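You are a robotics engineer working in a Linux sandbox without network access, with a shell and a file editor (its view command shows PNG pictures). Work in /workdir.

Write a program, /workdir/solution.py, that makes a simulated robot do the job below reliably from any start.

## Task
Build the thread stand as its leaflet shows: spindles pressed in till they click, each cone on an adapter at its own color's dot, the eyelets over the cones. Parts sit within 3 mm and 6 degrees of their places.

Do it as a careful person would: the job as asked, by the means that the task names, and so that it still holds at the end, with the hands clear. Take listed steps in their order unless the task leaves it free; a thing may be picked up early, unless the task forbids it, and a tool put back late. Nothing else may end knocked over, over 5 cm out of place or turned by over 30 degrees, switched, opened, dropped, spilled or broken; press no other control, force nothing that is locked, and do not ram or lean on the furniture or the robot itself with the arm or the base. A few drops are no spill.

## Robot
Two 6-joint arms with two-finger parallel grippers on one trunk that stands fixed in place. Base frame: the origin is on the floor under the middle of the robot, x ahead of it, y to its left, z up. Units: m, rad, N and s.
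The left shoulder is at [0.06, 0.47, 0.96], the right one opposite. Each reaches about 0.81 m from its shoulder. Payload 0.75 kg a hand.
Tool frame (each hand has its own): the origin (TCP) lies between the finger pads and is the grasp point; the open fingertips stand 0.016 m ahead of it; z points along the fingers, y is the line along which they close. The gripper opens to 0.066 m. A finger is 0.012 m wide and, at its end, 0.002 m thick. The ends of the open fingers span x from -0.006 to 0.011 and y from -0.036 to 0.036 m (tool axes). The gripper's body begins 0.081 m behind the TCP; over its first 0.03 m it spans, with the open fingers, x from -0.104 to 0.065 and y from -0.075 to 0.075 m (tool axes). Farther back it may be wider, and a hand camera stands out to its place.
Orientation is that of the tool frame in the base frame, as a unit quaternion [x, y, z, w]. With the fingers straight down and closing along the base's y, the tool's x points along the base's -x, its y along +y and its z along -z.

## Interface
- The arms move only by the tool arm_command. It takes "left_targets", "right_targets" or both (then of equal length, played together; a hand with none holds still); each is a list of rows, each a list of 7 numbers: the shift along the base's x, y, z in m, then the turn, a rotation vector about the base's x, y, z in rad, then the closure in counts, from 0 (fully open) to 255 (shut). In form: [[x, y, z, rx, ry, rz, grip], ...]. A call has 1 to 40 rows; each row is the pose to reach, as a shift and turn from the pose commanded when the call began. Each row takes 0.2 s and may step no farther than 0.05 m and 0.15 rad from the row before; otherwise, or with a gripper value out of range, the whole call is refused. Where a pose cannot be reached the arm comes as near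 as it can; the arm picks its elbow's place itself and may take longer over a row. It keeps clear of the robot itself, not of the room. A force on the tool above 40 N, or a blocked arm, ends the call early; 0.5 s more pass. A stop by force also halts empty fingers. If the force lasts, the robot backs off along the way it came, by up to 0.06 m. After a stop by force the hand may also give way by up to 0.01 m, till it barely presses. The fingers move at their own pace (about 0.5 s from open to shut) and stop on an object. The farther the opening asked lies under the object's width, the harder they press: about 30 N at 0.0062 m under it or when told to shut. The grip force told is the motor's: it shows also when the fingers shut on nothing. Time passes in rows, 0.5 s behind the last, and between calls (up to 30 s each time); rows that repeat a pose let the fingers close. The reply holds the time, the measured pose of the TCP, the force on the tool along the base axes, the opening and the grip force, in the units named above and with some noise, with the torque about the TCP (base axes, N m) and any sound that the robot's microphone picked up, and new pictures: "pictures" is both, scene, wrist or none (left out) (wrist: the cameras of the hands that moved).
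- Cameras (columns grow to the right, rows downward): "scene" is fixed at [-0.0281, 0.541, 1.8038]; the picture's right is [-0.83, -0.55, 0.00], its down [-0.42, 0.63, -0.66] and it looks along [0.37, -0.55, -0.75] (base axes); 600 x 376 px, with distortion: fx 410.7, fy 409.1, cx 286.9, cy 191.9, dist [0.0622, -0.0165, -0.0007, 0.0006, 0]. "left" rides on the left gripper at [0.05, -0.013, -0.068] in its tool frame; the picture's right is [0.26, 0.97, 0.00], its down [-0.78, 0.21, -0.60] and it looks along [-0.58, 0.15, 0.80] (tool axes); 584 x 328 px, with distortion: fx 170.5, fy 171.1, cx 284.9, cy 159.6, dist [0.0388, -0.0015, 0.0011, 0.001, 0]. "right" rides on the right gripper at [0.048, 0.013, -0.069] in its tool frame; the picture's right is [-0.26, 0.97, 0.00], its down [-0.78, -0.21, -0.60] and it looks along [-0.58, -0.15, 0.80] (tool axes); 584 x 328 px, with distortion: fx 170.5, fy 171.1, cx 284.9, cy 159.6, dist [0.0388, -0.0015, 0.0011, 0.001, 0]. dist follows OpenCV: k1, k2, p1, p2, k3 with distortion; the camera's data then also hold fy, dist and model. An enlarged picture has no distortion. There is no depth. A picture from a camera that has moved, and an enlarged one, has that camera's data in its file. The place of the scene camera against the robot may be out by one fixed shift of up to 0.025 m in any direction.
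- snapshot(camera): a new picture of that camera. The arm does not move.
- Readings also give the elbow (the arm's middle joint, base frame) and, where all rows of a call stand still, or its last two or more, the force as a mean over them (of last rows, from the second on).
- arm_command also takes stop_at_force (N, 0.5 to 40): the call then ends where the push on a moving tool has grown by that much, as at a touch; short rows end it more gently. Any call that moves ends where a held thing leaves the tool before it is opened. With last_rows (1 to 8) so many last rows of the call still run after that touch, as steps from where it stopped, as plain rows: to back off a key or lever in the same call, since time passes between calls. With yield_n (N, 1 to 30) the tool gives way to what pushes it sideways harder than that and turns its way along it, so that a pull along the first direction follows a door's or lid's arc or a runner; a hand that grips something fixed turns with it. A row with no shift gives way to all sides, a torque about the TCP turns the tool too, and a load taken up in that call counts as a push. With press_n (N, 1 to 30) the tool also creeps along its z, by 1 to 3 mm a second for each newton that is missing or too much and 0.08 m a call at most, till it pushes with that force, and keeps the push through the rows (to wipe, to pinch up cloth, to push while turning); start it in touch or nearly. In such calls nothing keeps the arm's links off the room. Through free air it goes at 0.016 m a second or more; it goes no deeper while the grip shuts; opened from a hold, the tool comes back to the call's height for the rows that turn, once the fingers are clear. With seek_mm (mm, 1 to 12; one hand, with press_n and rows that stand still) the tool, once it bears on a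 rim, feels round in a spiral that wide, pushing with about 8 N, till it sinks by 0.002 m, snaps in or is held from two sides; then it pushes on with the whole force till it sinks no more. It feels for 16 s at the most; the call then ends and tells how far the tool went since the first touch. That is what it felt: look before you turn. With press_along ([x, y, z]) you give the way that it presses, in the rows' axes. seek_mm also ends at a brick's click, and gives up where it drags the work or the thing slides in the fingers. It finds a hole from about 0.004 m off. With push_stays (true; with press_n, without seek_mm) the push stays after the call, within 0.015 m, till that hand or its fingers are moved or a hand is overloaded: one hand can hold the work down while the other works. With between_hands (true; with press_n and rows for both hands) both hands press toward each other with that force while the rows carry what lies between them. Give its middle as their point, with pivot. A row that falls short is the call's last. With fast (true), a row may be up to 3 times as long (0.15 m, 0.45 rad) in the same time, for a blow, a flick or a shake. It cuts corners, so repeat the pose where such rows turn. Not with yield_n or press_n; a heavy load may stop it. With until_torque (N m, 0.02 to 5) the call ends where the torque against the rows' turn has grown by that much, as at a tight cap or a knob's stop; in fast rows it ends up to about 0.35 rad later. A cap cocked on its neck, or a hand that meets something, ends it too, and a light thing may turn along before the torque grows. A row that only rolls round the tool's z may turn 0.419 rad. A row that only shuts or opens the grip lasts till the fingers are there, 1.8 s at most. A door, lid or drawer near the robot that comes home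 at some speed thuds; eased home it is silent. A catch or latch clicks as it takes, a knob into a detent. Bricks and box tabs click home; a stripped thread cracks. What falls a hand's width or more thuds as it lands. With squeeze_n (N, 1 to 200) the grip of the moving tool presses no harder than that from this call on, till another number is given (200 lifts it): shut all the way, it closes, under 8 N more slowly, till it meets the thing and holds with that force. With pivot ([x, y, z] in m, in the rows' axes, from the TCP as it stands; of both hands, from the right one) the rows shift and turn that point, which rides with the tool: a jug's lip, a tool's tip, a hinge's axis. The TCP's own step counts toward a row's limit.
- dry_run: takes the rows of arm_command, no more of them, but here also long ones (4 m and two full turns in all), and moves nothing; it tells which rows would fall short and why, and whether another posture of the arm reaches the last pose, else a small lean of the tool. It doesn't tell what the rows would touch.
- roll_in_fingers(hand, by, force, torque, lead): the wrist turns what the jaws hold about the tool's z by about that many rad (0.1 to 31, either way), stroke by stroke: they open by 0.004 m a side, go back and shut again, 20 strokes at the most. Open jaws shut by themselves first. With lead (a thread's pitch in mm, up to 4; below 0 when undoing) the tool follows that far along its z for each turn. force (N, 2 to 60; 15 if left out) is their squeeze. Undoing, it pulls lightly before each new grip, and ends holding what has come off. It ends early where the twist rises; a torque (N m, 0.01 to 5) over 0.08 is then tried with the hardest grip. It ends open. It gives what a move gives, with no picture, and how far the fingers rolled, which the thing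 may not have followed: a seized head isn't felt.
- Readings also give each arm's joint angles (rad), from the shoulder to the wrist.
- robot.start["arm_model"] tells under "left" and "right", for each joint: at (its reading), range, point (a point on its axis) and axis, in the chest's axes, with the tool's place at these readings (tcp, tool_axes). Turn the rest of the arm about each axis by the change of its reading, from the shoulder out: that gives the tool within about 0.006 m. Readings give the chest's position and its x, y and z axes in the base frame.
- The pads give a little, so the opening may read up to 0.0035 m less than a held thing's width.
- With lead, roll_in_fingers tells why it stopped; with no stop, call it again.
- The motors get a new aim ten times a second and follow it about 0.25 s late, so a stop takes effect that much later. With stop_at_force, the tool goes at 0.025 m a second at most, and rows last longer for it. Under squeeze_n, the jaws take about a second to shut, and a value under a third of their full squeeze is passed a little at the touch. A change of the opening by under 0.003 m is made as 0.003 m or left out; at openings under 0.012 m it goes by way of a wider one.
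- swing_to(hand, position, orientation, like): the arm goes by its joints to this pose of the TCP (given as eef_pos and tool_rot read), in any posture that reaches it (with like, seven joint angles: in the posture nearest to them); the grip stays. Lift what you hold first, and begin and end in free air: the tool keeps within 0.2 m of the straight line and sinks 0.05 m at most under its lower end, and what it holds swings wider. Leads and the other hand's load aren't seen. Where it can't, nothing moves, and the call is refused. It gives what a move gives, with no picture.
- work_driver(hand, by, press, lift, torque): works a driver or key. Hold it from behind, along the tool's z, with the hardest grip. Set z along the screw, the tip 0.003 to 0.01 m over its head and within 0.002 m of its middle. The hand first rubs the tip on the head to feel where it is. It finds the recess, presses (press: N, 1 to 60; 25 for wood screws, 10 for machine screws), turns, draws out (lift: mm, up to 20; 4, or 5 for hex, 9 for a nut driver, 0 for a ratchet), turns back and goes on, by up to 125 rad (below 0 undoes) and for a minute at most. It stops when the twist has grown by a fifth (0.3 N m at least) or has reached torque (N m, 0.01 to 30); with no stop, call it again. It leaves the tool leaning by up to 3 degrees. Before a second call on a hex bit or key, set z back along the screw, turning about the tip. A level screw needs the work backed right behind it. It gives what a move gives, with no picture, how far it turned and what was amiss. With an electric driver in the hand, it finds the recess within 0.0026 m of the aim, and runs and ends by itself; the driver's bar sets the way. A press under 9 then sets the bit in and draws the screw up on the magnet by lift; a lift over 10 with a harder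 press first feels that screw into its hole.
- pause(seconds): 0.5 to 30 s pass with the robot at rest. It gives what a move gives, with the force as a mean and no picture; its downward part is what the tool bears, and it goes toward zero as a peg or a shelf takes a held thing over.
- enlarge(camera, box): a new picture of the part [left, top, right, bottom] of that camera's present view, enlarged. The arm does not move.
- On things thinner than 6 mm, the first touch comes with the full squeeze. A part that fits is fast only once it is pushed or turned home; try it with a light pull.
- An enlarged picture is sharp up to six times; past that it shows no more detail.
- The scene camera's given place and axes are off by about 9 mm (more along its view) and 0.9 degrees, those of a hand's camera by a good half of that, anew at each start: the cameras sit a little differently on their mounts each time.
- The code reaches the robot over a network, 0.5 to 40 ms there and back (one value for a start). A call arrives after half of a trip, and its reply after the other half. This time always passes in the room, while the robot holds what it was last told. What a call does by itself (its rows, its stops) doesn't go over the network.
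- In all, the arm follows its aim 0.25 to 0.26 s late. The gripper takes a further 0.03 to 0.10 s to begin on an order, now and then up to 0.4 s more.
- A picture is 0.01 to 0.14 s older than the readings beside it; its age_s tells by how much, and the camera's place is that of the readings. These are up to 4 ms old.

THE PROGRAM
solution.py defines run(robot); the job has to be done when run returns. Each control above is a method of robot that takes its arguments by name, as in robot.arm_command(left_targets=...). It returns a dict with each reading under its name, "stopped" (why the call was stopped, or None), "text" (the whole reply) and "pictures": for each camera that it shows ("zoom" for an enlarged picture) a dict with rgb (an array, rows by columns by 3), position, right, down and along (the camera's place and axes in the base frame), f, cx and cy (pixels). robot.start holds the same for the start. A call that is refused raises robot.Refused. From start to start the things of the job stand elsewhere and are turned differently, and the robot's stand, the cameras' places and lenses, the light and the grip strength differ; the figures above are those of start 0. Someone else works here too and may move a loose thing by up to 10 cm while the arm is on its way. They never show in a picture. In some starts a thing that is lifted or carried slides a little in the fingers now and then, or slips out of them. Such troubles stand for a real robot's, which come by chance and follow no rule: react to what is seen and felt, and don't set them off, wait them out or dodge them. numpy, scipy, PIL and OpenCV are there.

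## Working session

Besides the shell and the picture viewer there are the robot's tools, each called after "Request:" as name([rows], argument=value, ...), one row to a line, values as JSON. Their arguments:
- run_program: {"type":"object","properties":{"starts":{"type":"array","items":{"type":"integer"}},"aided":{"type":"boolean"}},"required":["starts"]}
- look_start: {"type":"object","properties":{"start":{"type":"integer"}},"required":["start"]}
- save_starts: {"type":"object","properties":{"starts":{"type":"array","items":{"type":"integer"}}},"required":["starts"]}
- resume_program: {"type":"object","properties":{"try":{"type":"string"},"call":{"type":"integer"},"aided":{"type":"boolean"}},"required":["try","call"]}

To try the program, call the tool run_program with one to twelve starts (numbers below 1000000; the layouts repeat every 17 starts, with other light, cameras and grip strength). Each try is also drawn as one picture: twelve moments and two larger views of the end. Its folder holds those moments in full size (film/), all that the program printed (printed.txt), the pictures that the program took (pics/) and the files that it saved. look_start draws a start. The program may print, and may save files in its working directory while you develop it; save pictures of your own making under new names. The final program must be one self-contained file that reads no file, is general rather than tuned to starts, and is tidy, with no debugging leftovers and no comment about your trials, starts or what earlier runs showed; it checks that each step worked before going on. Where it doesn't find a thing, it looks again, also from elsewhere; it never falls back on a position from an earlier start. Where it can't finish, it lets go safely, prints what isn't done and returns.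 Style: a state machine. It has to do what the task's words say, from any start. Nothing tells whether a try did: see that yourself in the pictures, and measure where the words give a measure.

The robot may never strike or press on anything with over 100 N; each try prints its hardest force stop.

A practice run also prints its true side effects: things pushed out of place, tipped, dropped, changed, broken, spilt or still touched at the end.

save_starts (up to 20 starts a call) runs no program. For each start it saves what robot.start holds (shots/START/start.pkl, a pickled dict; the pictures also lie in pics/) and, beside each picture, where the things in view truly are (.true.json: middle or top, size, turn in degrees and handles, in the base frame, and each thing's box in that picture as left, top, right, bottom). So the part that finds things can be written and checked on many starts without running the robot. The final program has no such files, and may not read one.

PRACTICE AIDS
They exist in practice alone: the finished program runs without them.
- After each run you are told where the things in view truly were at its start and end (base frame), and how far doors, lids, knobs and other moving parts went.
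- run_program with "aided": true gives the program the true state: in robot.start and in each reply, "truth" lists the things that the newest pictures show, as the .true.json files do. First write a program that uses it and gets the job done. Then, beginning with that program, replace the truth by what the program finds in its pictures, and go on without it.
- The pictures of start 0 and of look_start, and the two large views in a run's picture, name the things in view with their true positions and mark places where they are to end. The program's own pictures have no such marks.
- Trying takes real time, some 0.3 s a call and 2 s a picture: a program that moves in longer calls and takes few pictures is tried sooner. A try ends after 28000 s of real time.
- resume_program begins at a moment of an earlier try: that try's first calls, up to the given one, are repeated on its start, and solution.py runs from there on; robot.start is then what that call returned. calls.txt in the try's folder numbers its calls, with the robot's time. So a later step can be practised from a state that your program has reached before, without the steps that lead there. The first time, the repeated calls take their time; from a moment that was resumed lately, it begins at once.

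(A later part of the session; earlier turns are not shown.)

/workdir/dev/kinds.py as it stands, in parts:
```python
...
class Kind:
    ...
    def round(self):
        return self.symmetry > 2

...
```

Request:
run_program(starts=[620,621,622,623,624,625,626,627,628,629])

```text
start 620: the program ran to its end; ended at 909 s after 620 calls; force stops 0; side effects: none; picture: runs/053_start620/film.png
truly, at the start (base frame, m): thread stand base middle [0.5, -0.253, 0.928], turned -83.0 degrees; cone adapter middle [0.4, -0.233, 0.922], turned 83.0 degrees; red thread cone middle [0.347, -0.526, 0.95], turned -100.0 degrees; cone adapter middle [0.335, -0.141, 0.922], turned -86.0 degrees; yellow thread cone middle [0.442, -0.456, 0.95], turned -84.0 degrees; cone adapter middle [0.349, -0.304, 0.922], turned 19.0 degrees; green thread cone middle [0.368, -0.428, 0.95], turned -71.0 degrees; cone adapter middle [0.337, -0.351, 0.922], turned 18.0 degrees; blue thread cone middle [0.438, -0.525, 0.95], turned 1.0 degrees; flat mast middle [0.375, -0.028, 0.994], turned -90.0 degrees; thread guide bar middle [0.542, -0.578, 0.917], turned 90.0 degrees; cone spindle middle [0.47, 0.199, 0.922], turned -63.0 degrees; cone spindle middle [0.33, 0.115, 0.935], turned 168.0 degrees; cone spindle middle [0.409, 0.095, 0.937], turned 8.0 degrees; cone spindle middle [0.432, -0.078, 0.922], turned -131.0 degrees; red thread drawer middle [0.716, 0.543, 1.086], slid to 0.0 (shut 0.0, open 0.135)
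truly, at the end (base frame, m): thread stand base middle [0.5, -0.253, 0.928], turned -83.0 degrees; red thread cone middle [0.474, -0.155, 0.972], turned -47.0 degrees; yellow thread cone middle [0.481, -0.222, 0.972], turned -46.0 degrees; green thread cone middle [0.492, -0.287, 0.972], turned -64.0 degrees; blue thread cone middle [0.498, -0.353, 0.972], turned 95.0 degrees; flat mast middle [0.534, -0.249, 0.994], turned -83.0 degrees; thread guide bar middle [0.512, -0.251, 1.063], turned -83.0 degrees; cone spindle middle [0.498, -0.353, 0.954], turned 74.0 degrees; cone spindle middle [0.49, -0.287, 0.954], turned -27.0 degrees
truly, parts that move: red thread drawer slides from 0 (shut) to 135 (open) mm: 0 at the start, 0 to 0 on the way, 0 at the end; spares drawer slides from 0 (shut) to 320 (open) mm: 0 at the start, 0 to 0 on the way, 0 at the end; glue drawer slides from 0 (shut) to 320 (open) mm: 0 at the start, 0 to 0 on the way, 0 at the end; odds drawer slides from 0 (shut) to 320 (open) mm: 0 at the start, 0 to 0 on the way, 0 at the end; yellow thread drawer slides from 0 (shut) to 135 (open) mm: 0 at the start, 0 to 0 on the way, 0 at the end; bulb drawer slides from 0 (shut) to 320 (open) mm: 0 at the start, 0 to 0 on the way, 0 at the end
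pick: the blue cone is not where it was
line_up: the right hand was stopped on its way
check_seat: the blue cone is not to be seen on its seat
the thread stand is built

start 621: the program ran to its end; ended at 830 s after 578 calls; force stops 0; side effects: none; picture: runs/053_start621/film.png
truly, at the start (base frame, m): thread stand base middle [0.548, -0.171, 0.928], turned -93.0 degrees; cone adapter middle [0.447, -0.082, 0.922], turned 108.0 degrees; red thread cone middle [0.427, -0.526, 0.95], turned -169.0 degrees; cone adapter middle [0.438, -0.162, 0.922], turned 87.0 degrees; yellow thread cone middle [0.539, -0.408, 0.95], turned -135.0 degrees; cone adapter middle [0.437, -0.211, 0.922], turned -19.0 degrees; green thread cone middle [0.449, -0.357, 0.95], turned 164.0 degrees; cone adapter middle [0.452, -0.281, 0.922], turned -8.0 degrees; blue thread cone middle [0.539, -0.561, 0.95], turned -25.0 degrees; flat mast middle [0.496, 0.01, 0.994], turned -82.0 degrees; thread guide bar middle [0.634, -0.441, 0.917], turned -94.0 degrees; cone spindle middle [0.421, 0.294, 0.92], turned -156.0 degrees; cone spindle middle [0.474, 0.179, 0.963], turned -82.0 degrees; cone spindle middle [0.482, 0.121, 0.963], turned -82.0 degrees; cone spindle middle [0.489, 0.064, 0.963], turned -82.0 degrees; spindle rack middle [0.481, 0.127, 0.923], turned -82.0 degrees
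truly, at the end (base frame, m): thread stand base middle [0.548, -0.171, 0.928], turned -93.0 degrees; red thread cone middle [0.539, -0.07, 0.972], turned -86.0 degrees; yellow thread cone middle [0.535, -0.137, 0.972], turned -123.0 degrees; green thread cone middle [0.532, -0.203, 0.972], turned 175.0 degrees; blue thread cone middle [0.528, -0.268, 0.972], turned 48.0 degrees; flat mast middle [0.582, -0.173, 0.994], turned -94.0 degrees; thread guide bar middle [0.56, -0.172, 1.063], turned -94.0 degrees; cone spindle middle [0.528, -0.269, 0.954], turned 56.0 degrees
truly, parts that move: glue drawer slides from 0 (shut) to 320 (open) mm: 0 at the start, 0 to 0 on the way, 0 at the end; spares drawer slides from 0 (shut) to 320 (open) mm: 0 at the start, 0 to 0 on the way, 0 at the end
pick: the red cone is not where it was
check_seat: the bar is not home
the thread stand is built

start 622: the program ran to its end; ended at 866 s after 590 calls; force stops 0; side effects: none; picture: runs/053_start622/film.png
truly, at the start (base frame, m): thread stand base middle [0.466, -0.262, 0.928], turned -96.0 degrees; cone adapter middle [0.344, -0.11, 0.922], turned 2.0 degrees; red thread cone middle [0.376, -0.653, 0.95], turned -70.0 degrees; cone adapter middle [0.343, -0.178, 0.922], turned -89.0 degrees; yellow thread cone middle [0.437, -0.463, 0.95], turned -89.0 degrees; cone adapter middle [0.343, -0.288, 0.922], turned -62.0 degrees; green thread cone middle [0.362, -0.488, 0.95], turned -161.0 degrees; cone adapter middle [0.348, -0.386, 0.922], turned 165.0 degrees; blue thread cone middle [0.414, -0.559, 0.95], turned -99.0 degrees; flat mast middle [0.363, -0.032, 0.994], turned -98.0 degrees; thread guide bar middle [0.511, -0.52, 0.917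], turned -89.0 degrees; cone spindle middle [0.455, 0.233, 0.922], turned -57.0 degrees; cone spindle middle [0.35, 0.183, 0.922], turned -169.0 degrees; cone spindle middle [0.38, 0.079, 0.963], turned -98.0 degrees; cone spindle middle [0.371, 0.022, 0.963], turned -98.0 degrees; red thread drawer middle [0.717, 0.493, 1.086], slid to 0.0 (shut 0.0, open 0.135)
truly, at the end (base frame, m): thread stand base middle [0.466, -0.262, 0.928], turned -96.0 degrees; red thread cone middle [0.461, -0.162, 0.972], turned -48.0 degrees; yellow thread cone middle [0.456, -0.228, 0.972], turned -47.0 degrees; green thread cone middle [0.448, -0.294, 0.972], turned -138.0 degrees; blue thread cone middle [0.442, -0.358, 0.972], turned -75.0 degrees; flat mast middle [0.5, -0.266, 0.994], turned -97.0 degrees; thread guide bar middle [0.478, -0.264, 1.063], turned -96.0 degrees; cone spindle middle [0.442, -0.359, 0.954], turned -176.0 degrees
truly, parts that move: red thread drawer slides from 0 (shut) to 135 (open) mm: 0 at the start, 0 to 0 on the way, 0 at the end; glue drawer slides from 0 (shut) to 320 (open) mm: 0 at the start, 0 to 0 on the way, 0 at the end; spares drawer slides from 0 (shut) to 320 (open) mm: 0 at the start, 0 to 0 on the way, 0 at the end
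pick: the adapter is not where it was
pick: the right hand was stopped
the thread stand is built

start 623: the program ran to its end; ended at 949 s after 577 calls; force stops 0; side effects: none; picture: runs/053_start623/film.png
truly, at the start (base frame, m): thread stand base middle [0.526, -0.162, 0.928], turned -95.0 degrees; cone adapter middle [0.408, -0.062, 0.922], turned 94.0 degrees; red thread cone middle [0.417, -0.527, 0.95], turned -1.0 degrees; cone adapter middle [0.412, -0.216, 0.922], turned -121.0 degrees; yellow thread cone middle [0.496, -0.355, 0.95], turned -61.0 degrees; cone adapter middle [0.37, -0.272, 0.922], turned 39.0 degrees; green thread cone middle [0.4, -0.416, 0.95], turned -87.0 degrees; cone adapter middle [0.424, -0.298, 0.922], turned -22.0 degrees; blue thread cone middle [0.469, -0.439, 0.95], turned -180.0 degrees; flat mast middle [0.429, 0.066, 0.994], turned -106.0 degrees; thread guide bar middle [0.593, -0.458, 0.917], turned -90.0 degrees; cone spindle middle [0.465, 0.36, 0.922], turned 128.0 degrees; cone spindle middle [0.513, 0.203, 0.922], turned -46.0 degrees; cone spindle middle [0.522, 0.141, 0.922], turned 48.0 degrees; cone spindle middle [0.394, 0.164, 0.922], turned 157.0 degrees; spindle rack middle [0.462, 0.179, 0.923], turned -106.0 degrees
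truly, at the end (base frame, m): thread stand base middle [0.526, -0.162, 0.928], turned -95.0 degrees; red thread cone middle [0.519, -0.063, 0.972], turned 55.0 degrees; yellow thread cone middle [0.514, -0.128, 0.972], turned -36.0 degrees; green thread cone middle [0.509, -0.193, 0.972], turned -77.0 degrees; blue thread cone middle [0.504, -0.26, 0.972], turned -155.0 degrees; flat mast middle [0.559, -0.165, 0.994], turned -95.0 degrees; thread guide bar middle [0.537, -0.163, 1.063], turned -95.0 degrees; cone spindle middle [0.52, -0.063, 0.954], turned 58.0 degrees; cone spindle middle [0.504, -0.26, 0.954], turned 139.0 degrees
truly, parts that move: spares drawer slides from 0 (shut) to 320 (open) mm: 0 at the start, 0 to 0 on the way, 0 at the end; glue drawer slides from 0 (shut) to 320 (open) mm: 0 at the start, 0 to 0 on the way, 0 at the end
pick: the spindle is not where it was
the thread stand is built

start 624: the program ran to its end; ended at 815 s after 541 calls; force stops 0; side effects: none; picture: runs/053_start624/film.png
truly, at the start (base frame, m): thread stand base middle [0.577, -0.201, 0.928], turned -92.0 degrees; red thread cone middle [0.492, -0.603, 0.95], turned -95.0 degrees; cone adapter middle [0.469, -0.189, 0.922], turned -106.0 degrees; yellow thread cone middle [0.535, -0.429, 0.95], turned -108.0 degrees; cone adapter middle [0.467, -0.274, 0.922], turned -81.0 degrees; green thread cone middle [0.452, -0.442, 0.95], turned -13.0 degrees; cone adapter middle [0.463, -0.359, 0.922], turned -150.0 degrees; blue thread cone middle [0.56, -0.539, 0.95], turned -87.0 degrees; flat mast middle [0.485, 0.02, 0.994], turned -87.0 degrees; thread guide bar middle [0.634, -0.508, 0.917], turned -89.0 degrees; cone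 spindle middle [0.51, 0.279, 0.922], turned 83.0 degrees; cone spindle middle [0.436, 0.209, 0.922], turned -5.0 degrees; cone spindle middle [0.524, 0.155, 0.934], turned 6.0 degrees; cone spindle middle [0.483, 0.074, 0.963], turned -87.0 degrees; spindle rack middle [0.479, 0.138, 0.923], turned -87.0 degrees; spool of red thread middle [0.586, 0.113, 0.93], turned 93.0 degrees
truly, at the end (base frame, m): thread stand base middle [0.577, -0.201, 0.928], turned -92.0 degrees; cone adapter middle [0.567, -0.101, 0.944], turned 146.0 degrees; red thread cone middle [0.567, -0.1, 0.972], turned -8.0 degrees; yellow thread cone middle [0.564, -0.166, 0.972], turned -64.0 degrees; green thread cone middle [0.563, -0.232, 0.972], turned 16.0 degrees; blue thread cone middle [0.56, -0.298, 0.972], turned -73.0 degrees; flat mast middle [0.611, -0.202, 0.994], turned -92.0 degrees; thread guide bar middle [0.589, -0.201, 1.063], turned -92.0 degrees; cone spindle middle [0.561, -0.299, 0.954], turned -55.0 degrees
truly, parts that move: glue drawer slides from 0 (shut) to 320 (open) mm: 0 at the start, 0 to 0 on the way, 0 at the end; spares drawer slides from 0 (shut) to 320 (open) mm: 0 at the start, 0 to 0 on the way, 0 at the end
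the thread stand is built

start 625: the program ran to its end; ended at 922 s after 589 calls; force stops 0; side effects: none; picture: runs/053_start625/film.png
truly, at the start (base frame, m): thread stand base middle [0.501, -0.235, 0.928], turned -97.0 degrees; cone adapter middle [0.392, -0.123, 0.922], turned 44.0 degrees; red thread cone middle [0.486, -0.619, 0.95], turned 110.0 degrees; cone adapter middle [0.387, -0.2, 0.922], turned -70.0 degrees; yellow thread cone middle [0.503, -0.439, 0.95], turned 103.0 degrees; cone adapter middle [0.4, -0.259, 0.922], turned -99.0 degrees; green thread cone middle [0.418, -0.421, 0.95], turned -150.0 degrees; cone adapter middle [0.389, -0.345, 0.922], turned 43.0 degrees; blue thread cone middle [0.428, -0.547, 0.95], turned -90.0 degrees; flat mast middle [0.396, -0.045, 0.994], turned -89.0 degrees; thread guide bar middle [0.596, -0.52, 0.917], turned -90.0 degrees; cone spindle middle [0.529, 0.196, 0.922], turned 59.0 degrees; cone spindle middle [0.393, 0.125, 0.963], turned -89.0 degrees; cone spindle middle [0.431, 0.043, 0.922], turned -138.0 degrees; cone spindle middle [0.437, -0.015, 0.935], turned 3.0 degrees; red thread drawer middle [0.767, 0.543, 1.086], slid to 0.0 (shut 0.0, open 0.135)
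truly, at the end (base frame, m): thread stand base middle [0.501, -0.235, 0.928], turned -97.0 degrees; cone adapter middle [0.476, -0.331, 0.944], turned 112.0 degrees; red thread cone middle [0.5, -0.135, 0.972], turned -122.0 degrees; cone adapter middle [0.491, -0.2, 0.944], turned -91.0 degrees; yellow thread cone middle [0.491, -0.2, 0.972], turned 142.0 degrees; green thread cone middle [0.483, -0.265, 0.972], turned -101.0 degrees; blue thread cone middle [0.476, -0.33, 0.972], turned -52.0 degrees; flat mast middle [0.534, -0.238, 0.994], turned -97.0 degrees; thread guide bar middle [0.513, -0.236, 1.063], turned -97.0 degrees; cone spindle middle [0.491, -0.2, 0.954], turned 28.0 degrees; cone spindle middle [0.499, -0.135, 0.954], turned -66.0 degrees; cone spindle middle [0.483, -0.266, 0.954], turned 89.0 degrees; cone spindle middle [0.476, -0.331, 0.954], turned -10.0 degrees
truly, parts that move: red thread drawer slides from 0 (shut) to 135 (open) mm: 0 at the start, 0 to 0 on the way, 0 at the end; glue drawer slides from 0 (shut) to 320 (open) mm: 0 at the start, 0 to 0 on the way, 0 at the end; spares drawer slides from 0 (shut) to 320 (open) mm: 0 at the start, 0 to 0 on the way, 0 at the end
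pick: the adapter is not where it was
line_up: the right hand was stopped on its way
the thread stand is built

start 626: the program ran to its end; ended at 751 s after 531 calls; force stops 0; side effects: none; picture: runs/053_start626/film.png
truly, at the start (base frame, m): thread stand base middle [0.513, -0.216, 0.928], turned -94.0 degrees; cone adapter middle [0.389, -0.111, 0.922], turned -38.0 degrees; red thread cone middle [0.396, -0.533, 0.95], turned -180.0 degrees; cone adapter middle [0.414, -0.25, 0.922], turned -64.0 degrees; yellow thread cone middle [0.44, -0.411, 0.95], turned -67.0 degrees; cone adapter middle [0.392, -0.186, 0.922], turned -111.0 degrees; green thread cone middle [0.353, -0.388, 0.95], turned -99.0 degrees; cone adapter middle [0.418, -0.34, 0.922], turned -1.0 degrees; blue thread cone middle [0.436, -0.598, 0.95], turned -101.0 degrees; flat mast middle [0.368, -0.021, 0.994], turned -87.0 degrees; thread guide bar middle [0.528, -0.503, 0.917], turned -88.0 degrees; cone spindle middle [0.431, 0.252, 0.922], turned 142.0 degrees; cone spindle middle [0.359, 0.149, 0.963], turned -87.0 degrees; cone spindle middle [0.438, 0.045, 0.922], turned 32.0 degrees; cone spindle middle [0.365, 0.033, 0.963], turned -87.0 degrees; red thread drawer middle [0.717, 0.543, 1.086], slid to 0.0 (shut 0.0, open 0.135)
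truly, at the end (base frame, m): thread stand base middle [0.513, -0.216, 0.928], turned -94.0 degrees; cone adapter middle [0.501, -0.181, 0.944], turned -39.0 degrees; red thread cone middle [0.505, -0.115, 0.972], turned -123.0 degrees; cone adapter middle [0.506, -0.116, 0.944], turned -53.0 degrees; yellow thread cone middle [0.501, -0.181, 0.972], turned -55.0 degrees; cone adapter middle [0.496, -0.247, 0.944], turned -101.0 degrees; green thread cone middle [0.496, -0.247, 0.972], turned -87.0 degrees; cone adapter middle [0.492, -0.313, 0.944], turned 40.0 degrees; blue thread cone middle [0.493, -0.313, 0.972], turned -45.0 degrees; flat mast middle [0.546, -0.218, 0.994], turned -94.0 degrees; thread guide bar middle [0.523, -0.217, 1.063], turned -94.0 degrees; cone spindle middle [0.497, -0.248, 0.954], turned 6.0 degrees; cone spindle middle [0.492, -0.313, 0.954], turned 16.0 degrees
truly, parts that move: red thread drawer slides from 0 (shut) to 135 (open) mm: 0 at the start, 0 to 0 on the way, 0 at the end; glue drawer slides from 0 (shut) to 320 (open) mm: 0 at the start, 0 to 0 on the way, 0 at the end; spares drawer slides from 0 (shut) to 320 (open) mm: 0 at the start, 0 to 0 on the way, 0 at the end
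the thread stand is built

start 627: the program ran to its end; ended at 966 s after 613 calls; force stops 0; side effects: none; picture: runs/053_start627/film.png
truly, at the start (base frame, m): thread stand base middle [0.499, -0.165, 0.928], turned -86.0 degrees; cone adapter middle [0.323, -0.042, 0.922], turned 101.0 degrees; red thread cone middle [0.34, -0.456, 0.95], turned 90.0 degrees; cone adapter middle [0.391, -0.149, 0.922], turned -56.0 degrees; yellow thread cone middle [0.458, -0.403, 0.95], turned -116.0 degrees; cone adapter middle [0.338, -0.178, 0.922], turned -75.0 degrees; green thread cone middle [0.362, -0.331, 0.95], turned -138.0 degrees; cone adapter middle [0.353, -0.243, 0.922], turned -165.0 degrees; blue thread cone middle [0.425, -0.495, 0.95], turned -72.0 degrees; flat mast middle [0.365, 0.025, 0.994], turned -92.0 degrees; thread guide bar middle [0.536, -0.445, 0.917], turned -90.0 degrees; cone spindle middle [0.424, 0.295, 0.922], turned 177.0 degrees; cone spindle middle [0.331, 0.212, 0.922], turned -159.0 degrees; cone spindle middle [0.308, 0.131, 0.922], turned 179.0 degrees; cone spindle middle [0.4, 0.017, 0.922], turned -138.0 degrees; spindle rack middle [0.369, 0.142, 0.923], turned -92.0 degrees
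truly, at the end (base frame, m): thread stand base middle [0.499, -0.165, 0.928], turned -86.0 degrees; red thread cone middle [0.478, -0.067, 0.972], turned 152.0 degrees; yellow thread cone middle [0.482, -0.132, 0.972], turned -97.0 degrees; green thread cone middle [0.488, -0.198, 0.972], turned -134.0 degrees; blue thread cone middle [0.492, -0.263, 0.972], turned -52.0 degrees; flat mast middle [0.533, -0.163, 0.994], turned -86.0 degrees; thread guide bar middle [0.511, -0.165, 1.063], turned -86.0 degrees
truly, parts that move: bobbins drawer slides from 0 (shut) to 135 (open) mm: -0 at the start, -0 to -0 on the way, -0 at the end; glue drawer slides from 0 (shut) to 320 (open) mm: 0 at the start, 0 to 0 on the way, 0 at the end; spares drawer slides from 0 (shut) to 320 (open) mm: 0 at the start, 0 to 0 on the way, 0 at the end; odds drawer slides from 0 (shut) to 320 (open) mm: 0 at the start, 0 to 0 on the way, 0 at the end
check_seat: the spindle is not home
pick: the red cone is not where it was
the thread stand is built

start 628: the program ran to its end; ended at 802 s after 557 calls; force stops 0; side effects: none; picture: runs/053_start628/film.png
truly, at the start (base frame, m): thread stand base middle [0.512, -0.215, 0.928], turned -87.0 degrees; cone adapter middle [0.36, -0.062, 0.922], turned -110.0 degrees; red thread cone middle [0.358, -0.533, 0.95], turned 26.0 degrees; cone adapter middle [0.421, -0.223, 0.922], turned -107.0 degrees; yellow thread cone middle [0.445, -0.402, 0.95], turned -109.0 degrees; cone adapter middle [0.337, -0.155, 0.922], turned -41.0 degrees; green thread cone middle [0.365, -0.448, 0.95], turned -97.0 degrees; cone adapter middle [0.355, -0.288, 0.922], turned 52.0 degrees; blue thread cone middle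 [0.462, -0.5, 0.95], turned -5.0 degrees; flat mast middle [0.417, 0.023, 0.994], turned -85.0 degrees; thread guide bar middle [0.542, -0.519, 0.917], turned -91.0 degrees; cone spindle middle [0.356, 0.224, 0.922], turned -143.0 degrees; cone spindle middle [0.401, 0.192, 0.963], turned -85.0 degrees; cone spindle middle [0.407, 0.135, 0.963], turned -85.0 degrees; cone spindle middle [0.339, -0.015, 0.922], turned 71.0 degrees; spool of red thread middle [0.48, 0.06, 0.93], turned 90.0 degrees
truly, at the end (base frame, m): thread stand base middle [0.512, -0.215, 0.928], turned -87.0 degrees; red thread cone middle [0.493, -0.117, 0.972], turned 46.0 degrees; yellow thread cone middle [0.495, -0.184, 0.972], turned -91.0 degrees; green thread cone middle [0.499, -0.248, 0.972], turned -64.0 degrees; blue thread cone middle [0.504, -0.314, 0.972], turned 13.0 degrees; flat mast middle [0.546, -0.213, 0.994], turned -86.0 degrees; thread guide bar middle [0.524, -0.215, 1.063], turned -87.0 degrees; cone spindle middle [0.504, -0.315, 0.954], turned 153.0 degrees
truly, parts that move: glue drawer slides from 0 (shut) to 320 (open) mm: 0 at the start, 0 to 0 on the way, 0 at the end; odds drawer slides from 0 (shut) to 320 (open) mm: 0 at the start, 0 to 0 on the way, 0 at the end; spares drawer slides from 0 (shut) to 320 (open) mm: 0 at the start, 0 to 0 on the way, 0 at the end
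the thread stand is built

start 629: the program ran to its end; ended at 795 s after 562 calls; force stops 0; side effects: none; picture: runs/053_start629/film.png
truly, at the start (base frame, m): thread stand base middle [0.54, -0.229, 0.928], turned -80.0 degrees; cone adapter middle [0.544, -0.033, 0.922], turned -39.0 degrees; red thread cone middle [0.484, -0.613, 0.95], turned 161.0 degrees; cone adapter middle [0.424, -0.166, 0.922], turned 99.0 degrees; yellow thread cone middle [0.495, -0.42, 0.95], turned -93.0 degrees; cone adapter middle [0.429, -0.25, 0.922], turned 44.0 degrees; green thread cone middle [0.424, -0.451, 0.95], turned 1.0 degrees; cone adapter middle [0.395, -0.323, 0.922], turned -99.0 degrees; blue thread cone middle [0.491, -0.503, 0.95], turned -83.0 degrees; flat mast middle [0.414, -0.01, 0.994], turned -104.0 degrees; thread guide bar middle [0.594, -0.57, 0.917], turned -92.0 degrees; cone spindle middle [0.481, 0.269, 0.922], turned 104.0 degrees; cone spindle middle [0.511, 0.154, 0.922], turned -130.0 degrees; cone spindle middle [0.441, 0.099, 0.963], turned -104.0 degrees; cone spindle middle [0.427, 0.042, 0.963], turned -104.0 degrees; spindle rack middle [0.442, 0.104, 0.923], turned -104.0 degrees
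truly, at the end (base frame, m): thread stand base middle [0.54, -0.229, 0.928], turned -80.0 degrees; cone adapter middle [0.543, -0.33, 0.944], turned -58.0 degrees; red thread cone middle [0.509, -0.134, 0.972], turned -129.0 degrees; yellow thread cone middle [0.521, -0.199, 0.972], turned -68.0 degrees; green thread cone middle [0.532, -0.264, 0.972], turned 29.0 degrees; blue thread cone middle [0.543, -0.33, 0.972], turned -73.0 degrees; flat mast middle [0.573, -0.224, 0.994], turned -80.0 degrees; thread guide bar middle [0.552, -0.228, 1.063], turned -80.0 degrees; cone spindle middle [0.532, -0.264, 0.954], turned -1.0 degrees; cone spindle middle [0.543, -0.329, 0.954], turned 95.0 degrees; cone spindle middle [0.52, -0.199, 0.954], turned -140.0 degrees; cone spindle middle [0.509, -0.134, 0.954], turned -109.0 degrees
truly, parts that move: glue drawer slides from 0 (shut) to 320 (open) mm: 0 at the start, 0 to 0 on the way, 0 at the end; spares drawer slides from 0 (shut) to 320 (open) mm: 0 at the start, 0 to 0 on the way, 0 at the end
the thread stand is built
```

```bash
cd /workdir; cat > dev/z18.py <<'EOF'
import numpy as np
# base x,y,yaw ; red, yellow, green, blue ; mast x,y,yaw ; bar x,y,yaw
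D={620:(.5,-.253,-83,[(.474,-.155),(.481,-.222),(.492,-.287),(.498,-.353)],(.534,-.249,-83),(.512,-.251,-83)),
621:(.548,-.171,-93,[(.539,-.07),(.535,-.137),(.532,-.203),(.528,-.268)],(.582,-.173,-94),(.56,-.172,-94)),
622:(.466,-.262,-96,[(.461,-.162),(.456,-.228),(.448,-.294),(.442,-.358)],(.5,-.266,-97),(.478,-.264,-96)),
623:(.526,-.162,-95,[(.519,-.063),(.514,-.128),(.509,-.193),(.504,-.26)],(.559,-.165,-95),(.537,-.163,-95)),
624:(.577,-.201,-92,[(.567,-.1),(.564,-.166),(.563,-.232),(.56,-.298)],(.611,-.202,-92),(.589,-.201,-92)),
625:(.501,-.235,-97,[(.5,-.135),(.491,-.2),(.483,-.265),(.476,-.33)],(.534,-.238,-97),(.513,-.236,-97)),
626:(.513,-.216,-94,[(.505,-.115),(.501,-.181),(.496,-.247),(.493,-.313)],(.546,-.218,-94),(.523,-.217,-94)),
627:(.499,-.165,-86,[(.478,-.067),(.482,-.132),(.488,-.198),(.492,-.263)],(.533,-.163,-86),(.511,-.165,-86)),
628:(.512,-.215,-87,[(.493,-.117),(.495,-.184),(.499,-.248),(.504,-.314)],(.546,-.213,-86),(.524,-.215,-87)),
629:(.54,-.229,-80,[(.509,-.134),(.521,-.199),(.532,-.264),(.543,-.33)],(.573,-.224,-80),(.552,-.228,-80))}
for s,(x,y,a,c,m,b) in D.items():
    t=np.radians(a+90); R=np.array([[np.cos(t),-np.sin(t)],[np.sin(t),np.cos(t)]])
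    loc=lambda p:(np.array(p[:2])-(x,y))@R*1e3
    e=[np.linalg.norm(loc(p)-(-13.9,h)) for p,h in zip(c,(99,33,-33,-99))]
    print(s,'cones',np.round(e,1),'mast',(loc(m)-(34,0)).round(1),m[2]-a,'bar',(loc(b)-(12.5,0)).round(1),b[2]-a)
EOF
python dev/z18.py; for s in 620 622 625; do echo == $s; cat runs/053_start$s/printed.txt | head; ls runs/053_start$s; grep -v -E '^[0-9]+ [0-9.]+ s (arm_command|snapshot|enlarge)$' runs/053_start$s/calls.txt | head; done; cat dev/z10.py; sed -n 1,260p dev/arm.py
```

```text
620 cones [1.4 1.2 1.8 0.3] mast [ 0.2 -0.2] 0 bar [-0.3  0.5] 0
621 cones [1.4 0.9 0.5 1.5] mast [ 0.1 -0.2] -1 bar [-0.5 -0.4] -1
622 cones [1.5 0.5 1.  1. ] mast [ 0.2 -0.4] -1 bar [-0.4 -0.7] 0
623 cones [2.  1.  0.7 0.8] mast [-0.9 -0.1] 0 bar [-1.5 -0. ] 0
624 cones [1.6 1.6 1.8 1.5] mast [0.  0.2] 0 bar [-0.5  0.4] 0
625 cones [0.7 0.6 1.1 1.8] mast [-0.9  1. ] 0 bar [-0.5  0.5] 0
626 cones [1.6 1.2 1.3 1.1] mast [-0.9  0.3] 0 bar [-2.5 -0.3] 0
627 cones [0.3 1.3 1.1 1.7] mast [ 0.1 -0.4] 0 bar [-0.5 -0.8] 0
628 cones [0.2 1.9 1.1 0.9] mast [0.1 0.2] 1 bar [-0.5 -0.6] 0
629 cones [0.1 0.4 0.1 1.2] mast [-0.6 -0.8] 0 bar [-0.5 -1.1] 0
== 620
pick: the blue cone is not where it was
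line_up: the right hand was stopped on its way
check_seat: the blue cone is not to be seen on its seat
the thread stand is built
calls.txt
film
film.png
pics
printed.txt
solution.py
== 622
pick: the adapter is not where it was
pick: the right hand was stopped
the thread stand is built
calls.txt
film
film.png
pics
printed.txt
solution.py
== 625
pick: the adapter is not where it was
line_up: the right hand was stopped on its way
the thread stand is built
calls.txt
film
film.png
pics
printed.txt
solution.py
from pano import *
r=sys.argv[1]; P=pics(r)
calls=[l.split() for l in open(f'/workdir/runs/{r}/calls.txt') if l[0].isdigit()]
shots=[c for c in calls if c[3]!='arm_command']; ims=[]
for c,f in zip(shots,P):
    if float(sys.argv[2])<float(c[1])<float(sys.argv[3]):
        d=data(f); ims.append(label(cv2.resize(np.ascontiguousarray(d['rgb'][...,::-1]),(440,250)),f"{f.split('/')[-1][:5]} {c[1]} {np.round(d['position'],2)}"))
print(len(ims)); sheet(ims[:15],3)
from belief import *

# ---------------------------------------------------------------- arms

STIFFNESS = np.array([110, 250, 235, 50, 80, 12])
# How far each joint gives to gravity for each metre that upper arm, forearm and hand reach out from it.
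DROOP = np.array([(0, 52, 0, 0, 0, 0), (0, 37, 29, 0, 0, 0), (0, 11, 17, 43, 27, 0)]) * 1e-3
# How far each joint trails its aim when it bears no load.
FRICTION = np.array([5.2, 1.7, 2.6, 2.4, 0.8, 3.9]) * 1e-3
OFFSET_DOUBT = np.array([1.3, 1.1, 1.6, 2.8, 2.2, 3.3]) * DEG
OFFSET_DRIFT = np.array([0.15, 0.2, 0.25, 0.5, 0.5, 0.5]) * DEG
AIM_DOUBT = 0.004
# How far each joint is drawn back before a stroke, so that it has got going when it arrives.
RUN_UP = np.array([8, 10, 12, 15, 15, 15]) * 1e-3
STRETCHED = 0.42  # an elbow straighter than this no longer follows its aim
JOINT_SIGNS = {"left": np.array([-1, 1, 1, -1, 1, -1]), "right": np.ones(6)}
COUNTS_PER_M, SHUT, EMPTY = 3876, 255, 0.4 * MM


class Arm(Frame):
    """The true tool frame of one arm: its joint readings, corrected by learnt offsets."""

    def __init__(self, belief, robot, side):
        self.robot, self.side, self.offset = robot, side, np.zeros(6)
        self.read(robot.start)
        reach = jacobian(side, self.joints, self.reading[:3, 3])[:3] / (9 * MM)
        super().__init__(belief, np.eye(4), np.linalg.inv(np.diag(OFFSET_DOUBT ** -2) + reach.T @ reach))
        self.stickiness, self.servo_doubt = np.ones(6), np.tile(np.diag([AIM_DOUBT, 0.3]) ** 2, (6, 1, 1))
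        self.aim, self.trim, self.strokes = self.aim_for(self.posture), np.zeros(6), 0
        self.closure, self.load, self.grip, self.clicked = 0, None, None, False
        self.camera = Camera(belief, robot, side, self)

    def read(self, reply):
        """The joint angles are told more coarsely than the tool's position, so they only give its turn."""
        turned = tool_at(self.side, np.delete(reply[self.side + "_joint angles"], 2) * JOINT_SIGNS[self.side])
        self.reading = pose(turned[:3, :3], reply[self.side + "_eef_pos"])
        self.joints, self.width = joints_for(self.side, self.reading), reply[self.side + "_grip_width"]
        self.camera_error = None

    def creep_to(self, told):
        """Follow the tool by the pose that comes with a picture, which is off by a small shift at each posture."""
        if self.camera_error is None:
            self.camera_error = told[:3, 3] - self.reading[:3, 3]
        self.joints = joints_for(self.side, shift(*-self.camera_error) @ told)

    def nudge(self, d):
        self.offset = self.offset + d

    @property
    def posture(self):
        return self.joints + self.offset

    @property
    def pose(self):
        return tool_at(self.side, self.posture)

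    def slope(self, point):
        J = np.zeros((6, len(self.belief.cov)))
        J[:, self.index] = jacobian(self.side, self.posture, point)
        return J

    def body(self, q=None):
        """The (shape, pose) pairs of hand and arm, as they are or at a posture."""
        points, _, tool = chain(self.side, self.posture if q is None else q)
        links = [(LINK, along(points[k + 1] - points[k], points[k])) for k in (1, 2)]
        return [(fingers(self.width), tool), (PALM[self.side], tool)] + links

    def slip_doubt(self, times=1):
        """Covariance of how the load may slide and swing between the pads in one carry, or so many times as far."""
        slide, squeeze = 2 * MM * times, min(times, 2)
        return spread((slide, 0.6 * MM * squeeze, slide), np.array([1.5 * squeeze, 4 * times, 1.5 * squeeze]) * DEG,
                      pivot=-self.load.local[:3, 3])

    def aim_for(self, q, heading=0):
        """What to ask of the soft joints so that they come to the true posture q, turning the way of `heading`."""
        points, axes, tool = chain(self.side, q)
        links = np.diff(np.r_[points[1:4], [tool[:3, 3]]], axis=0)
        droop = (DROOP * (np.cross(links, EZ) @ axes.T)).sum(0)
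        return q - self.offset + droop + heading * self.stickiness * (FRICTION + np.abs(droop) / 2)

    def learn_servo(self, q, heading):
        """Correct each joint's aim and friction by how far it stopped short of q."""
        trail = (self.aim_for(q, heading) - self.aim_for(q)) / self.stickiness
        H = np.c_[np.abs(heading), trail]
        link = np.einsum("jab,jb->ja", self.servo_doubt, H)
        gain = link / ((link * H).sum(1, keepdims=True) + 0.0012 ** 2)
        self.servo_doubt -= gain[:, :, None] * link[:, None, :]
        shortfall = (q - self.posture).clip(-0.015, 0.015)
        self.aim = self.aim - gain[:, 0] * shortfall
        self.stickiness = (self.stickiness + gain[:, 1] * shortfall).clip(0.4, 2.5)

    def command(self, aims):
        """Play the aims with the present closure; tells whether they ran to their end."""
        before, start = self.joints, tool_at(self.side, self.aim)
        rows = [[*map(float, gap(tool_at(self.side, q), start)), self.closure] for q in aims]
        reply = self.robot.arm_command(**{self.side + "_targets": rows}, pictures="none")
        self.aim = aims[-1]
        self.read(reply)
        self.clicked |= any(line.startswith("heard") and ("snap" in line or "click" in line)
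                            for line in reply["text"].splitlines())
        travelled = np.abs(self.joints - before).sum() + 0.02
        self.loosen(np.diag(OFFSET_DRIFT ** 2) * travelled / 2)
        self.servo_doubt += np.diag([0.003, 0.05]) ** 2 * min(travelled, 1)
        if self.load:
            self.load.loosen(self.slip_doubt() * min(travelled, 1))
        if reply["stopped"]:
            self.aim = self.aim_for(self.posture)
            self.servo_doubt[:, 0, 0] += AIM_DOUBT ** 2
        return not reply["stopped"]

    def send(self, aims):
        aims = spaced(self.side, [self.aim, *aims], 0.045, 0.14)
        return all(self.command(aims[k:k + 40]) for k in range(0, len(aims), 40))

    def leading(self, postures):
        """The aims that take the joints through closely spaced postures, and the way each joint last turns."""
        aims, last, heading = [], self.posture, np.zeros(6)
        for q in postures:
            moves = np.abs(q - last) > 0.001
            heading, last = np.where(moves, np.sign(q - last), heading), np.where(moves, q, last)
            aims.append(self.aim_for(q, heading))
        return aims, heading

    def follow(self, postures, free=True):
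        """Go through the postures and rest at the last; `free` says that nothing is touched there."""
        aims, heading = self.leading(postures)
        arrived = self.send(aims + 2 * aims[-1:] + [self.aim_for(postures[-1])])
        if free and arrived:
            self.learn_servo(postures[-1], heading)
        return arrived

    def glide(self, T, step=0.012, free=True):
        """Take the true tool to T in a straight line."""
        return self.follow(line_of_postures(self.side, self.pose, T, step), free)

    def travel(self, way):
        self.trim, self.strokes = np.zeros(6), 0
        return self.follow(spaced(self.side, way, 0.03, 0.1))

    def come_down(self, T):
        """Come straight down to T. Such strokes repeat closely, so each one trims the aim of the next."""
        postures = line_of_postures(self.side, shift(z=0.009) @ T, T, 0.002)
        top, end = postures[0], postures[-1]
        if end[2] < STRETCHED:
            return False
        heading = np.where(end - top < -0.0004, -1, 1)
        drawn = [self.aim_for(top, -heading)] + 2 * [self.aim_for(top - heading * RUN_UP, -heading)]
        stroke = [self.aim_for(q, heading) for q in (top, *postures, end, end)]
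        arrived = self.send(np.array(drawn + stroke) + self.trim)
        self.strokes += 1
        shortfall = (end - self.posture) / max(np.abs(end - self.posture).max() / 0.025, 1)
        self.trim = self.trim + (0.35 + 0.55 / self.strokes ** 2) * shortfall
        return arrived

    def sink(self, depth):
        """Carry the last stroke on, with no joint turning back."""
        step = joints_for(self.side, shift(z=-depth) @ self.pose) - self.posture
        return self.send(self.aim + np.outer((1 / 3, 2 / 3, 1, 1), step))

    def push(self, q, point, force):
        """Aim so far past the posture q that a point of the hand bears on what it touches with just this force."""
        J = jacobian(self.side, q, point)
        heading = np.sign(np.linalg.solve(J, np.r_[force, 0, 0, 0]))
        return self.send(np.linspace(self.aim, self.aim_for(q, heading) + force @ J[:3] / STIFFNESS, 4)[[1, 2, 3, 3]])

    def relax(self):
        """Stop bearing on anything."""
        return self.send([self.aim_for(self.posture)])

    def open_to(self, width):
        self.closure = int(np.clip((OPEN - width) * COUNTS_PER_M, 0, SHUT))
        self.command(2 * [self.aim])


def spaced(side, postures, shift_step, turn_step):
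    """The postures after the first, with as many between them as keep the tool's steps within bounds."""
    out = []
    for a, b in zip(postures, postures[1:]):
        for n in range(1, 200):
            qs = np.linspace(a, b, n + 1)
            tools = [tool_at(side, q) for q in qs]
            steps = np.array([gap(T, S) for T, S in zip(tools[1:], tools)]).reshape(-1, 2, 3)
            if (np.linalg.norm(steps, axis=2) < (shift_step, turn_step)).all():
                break
        out += list(qs[1:])
    return out


def line_of_postures(side, start, end, step):
    d = gap(end, start)
    n = int(max(np.linalg.norm(d[:3]), np.linalg.norm(d[3:]) * 0.2) / step) + 1
    return joints_for(side, np.array([moved(start, d * k / n) for k in range(1, n + 1)]))
```

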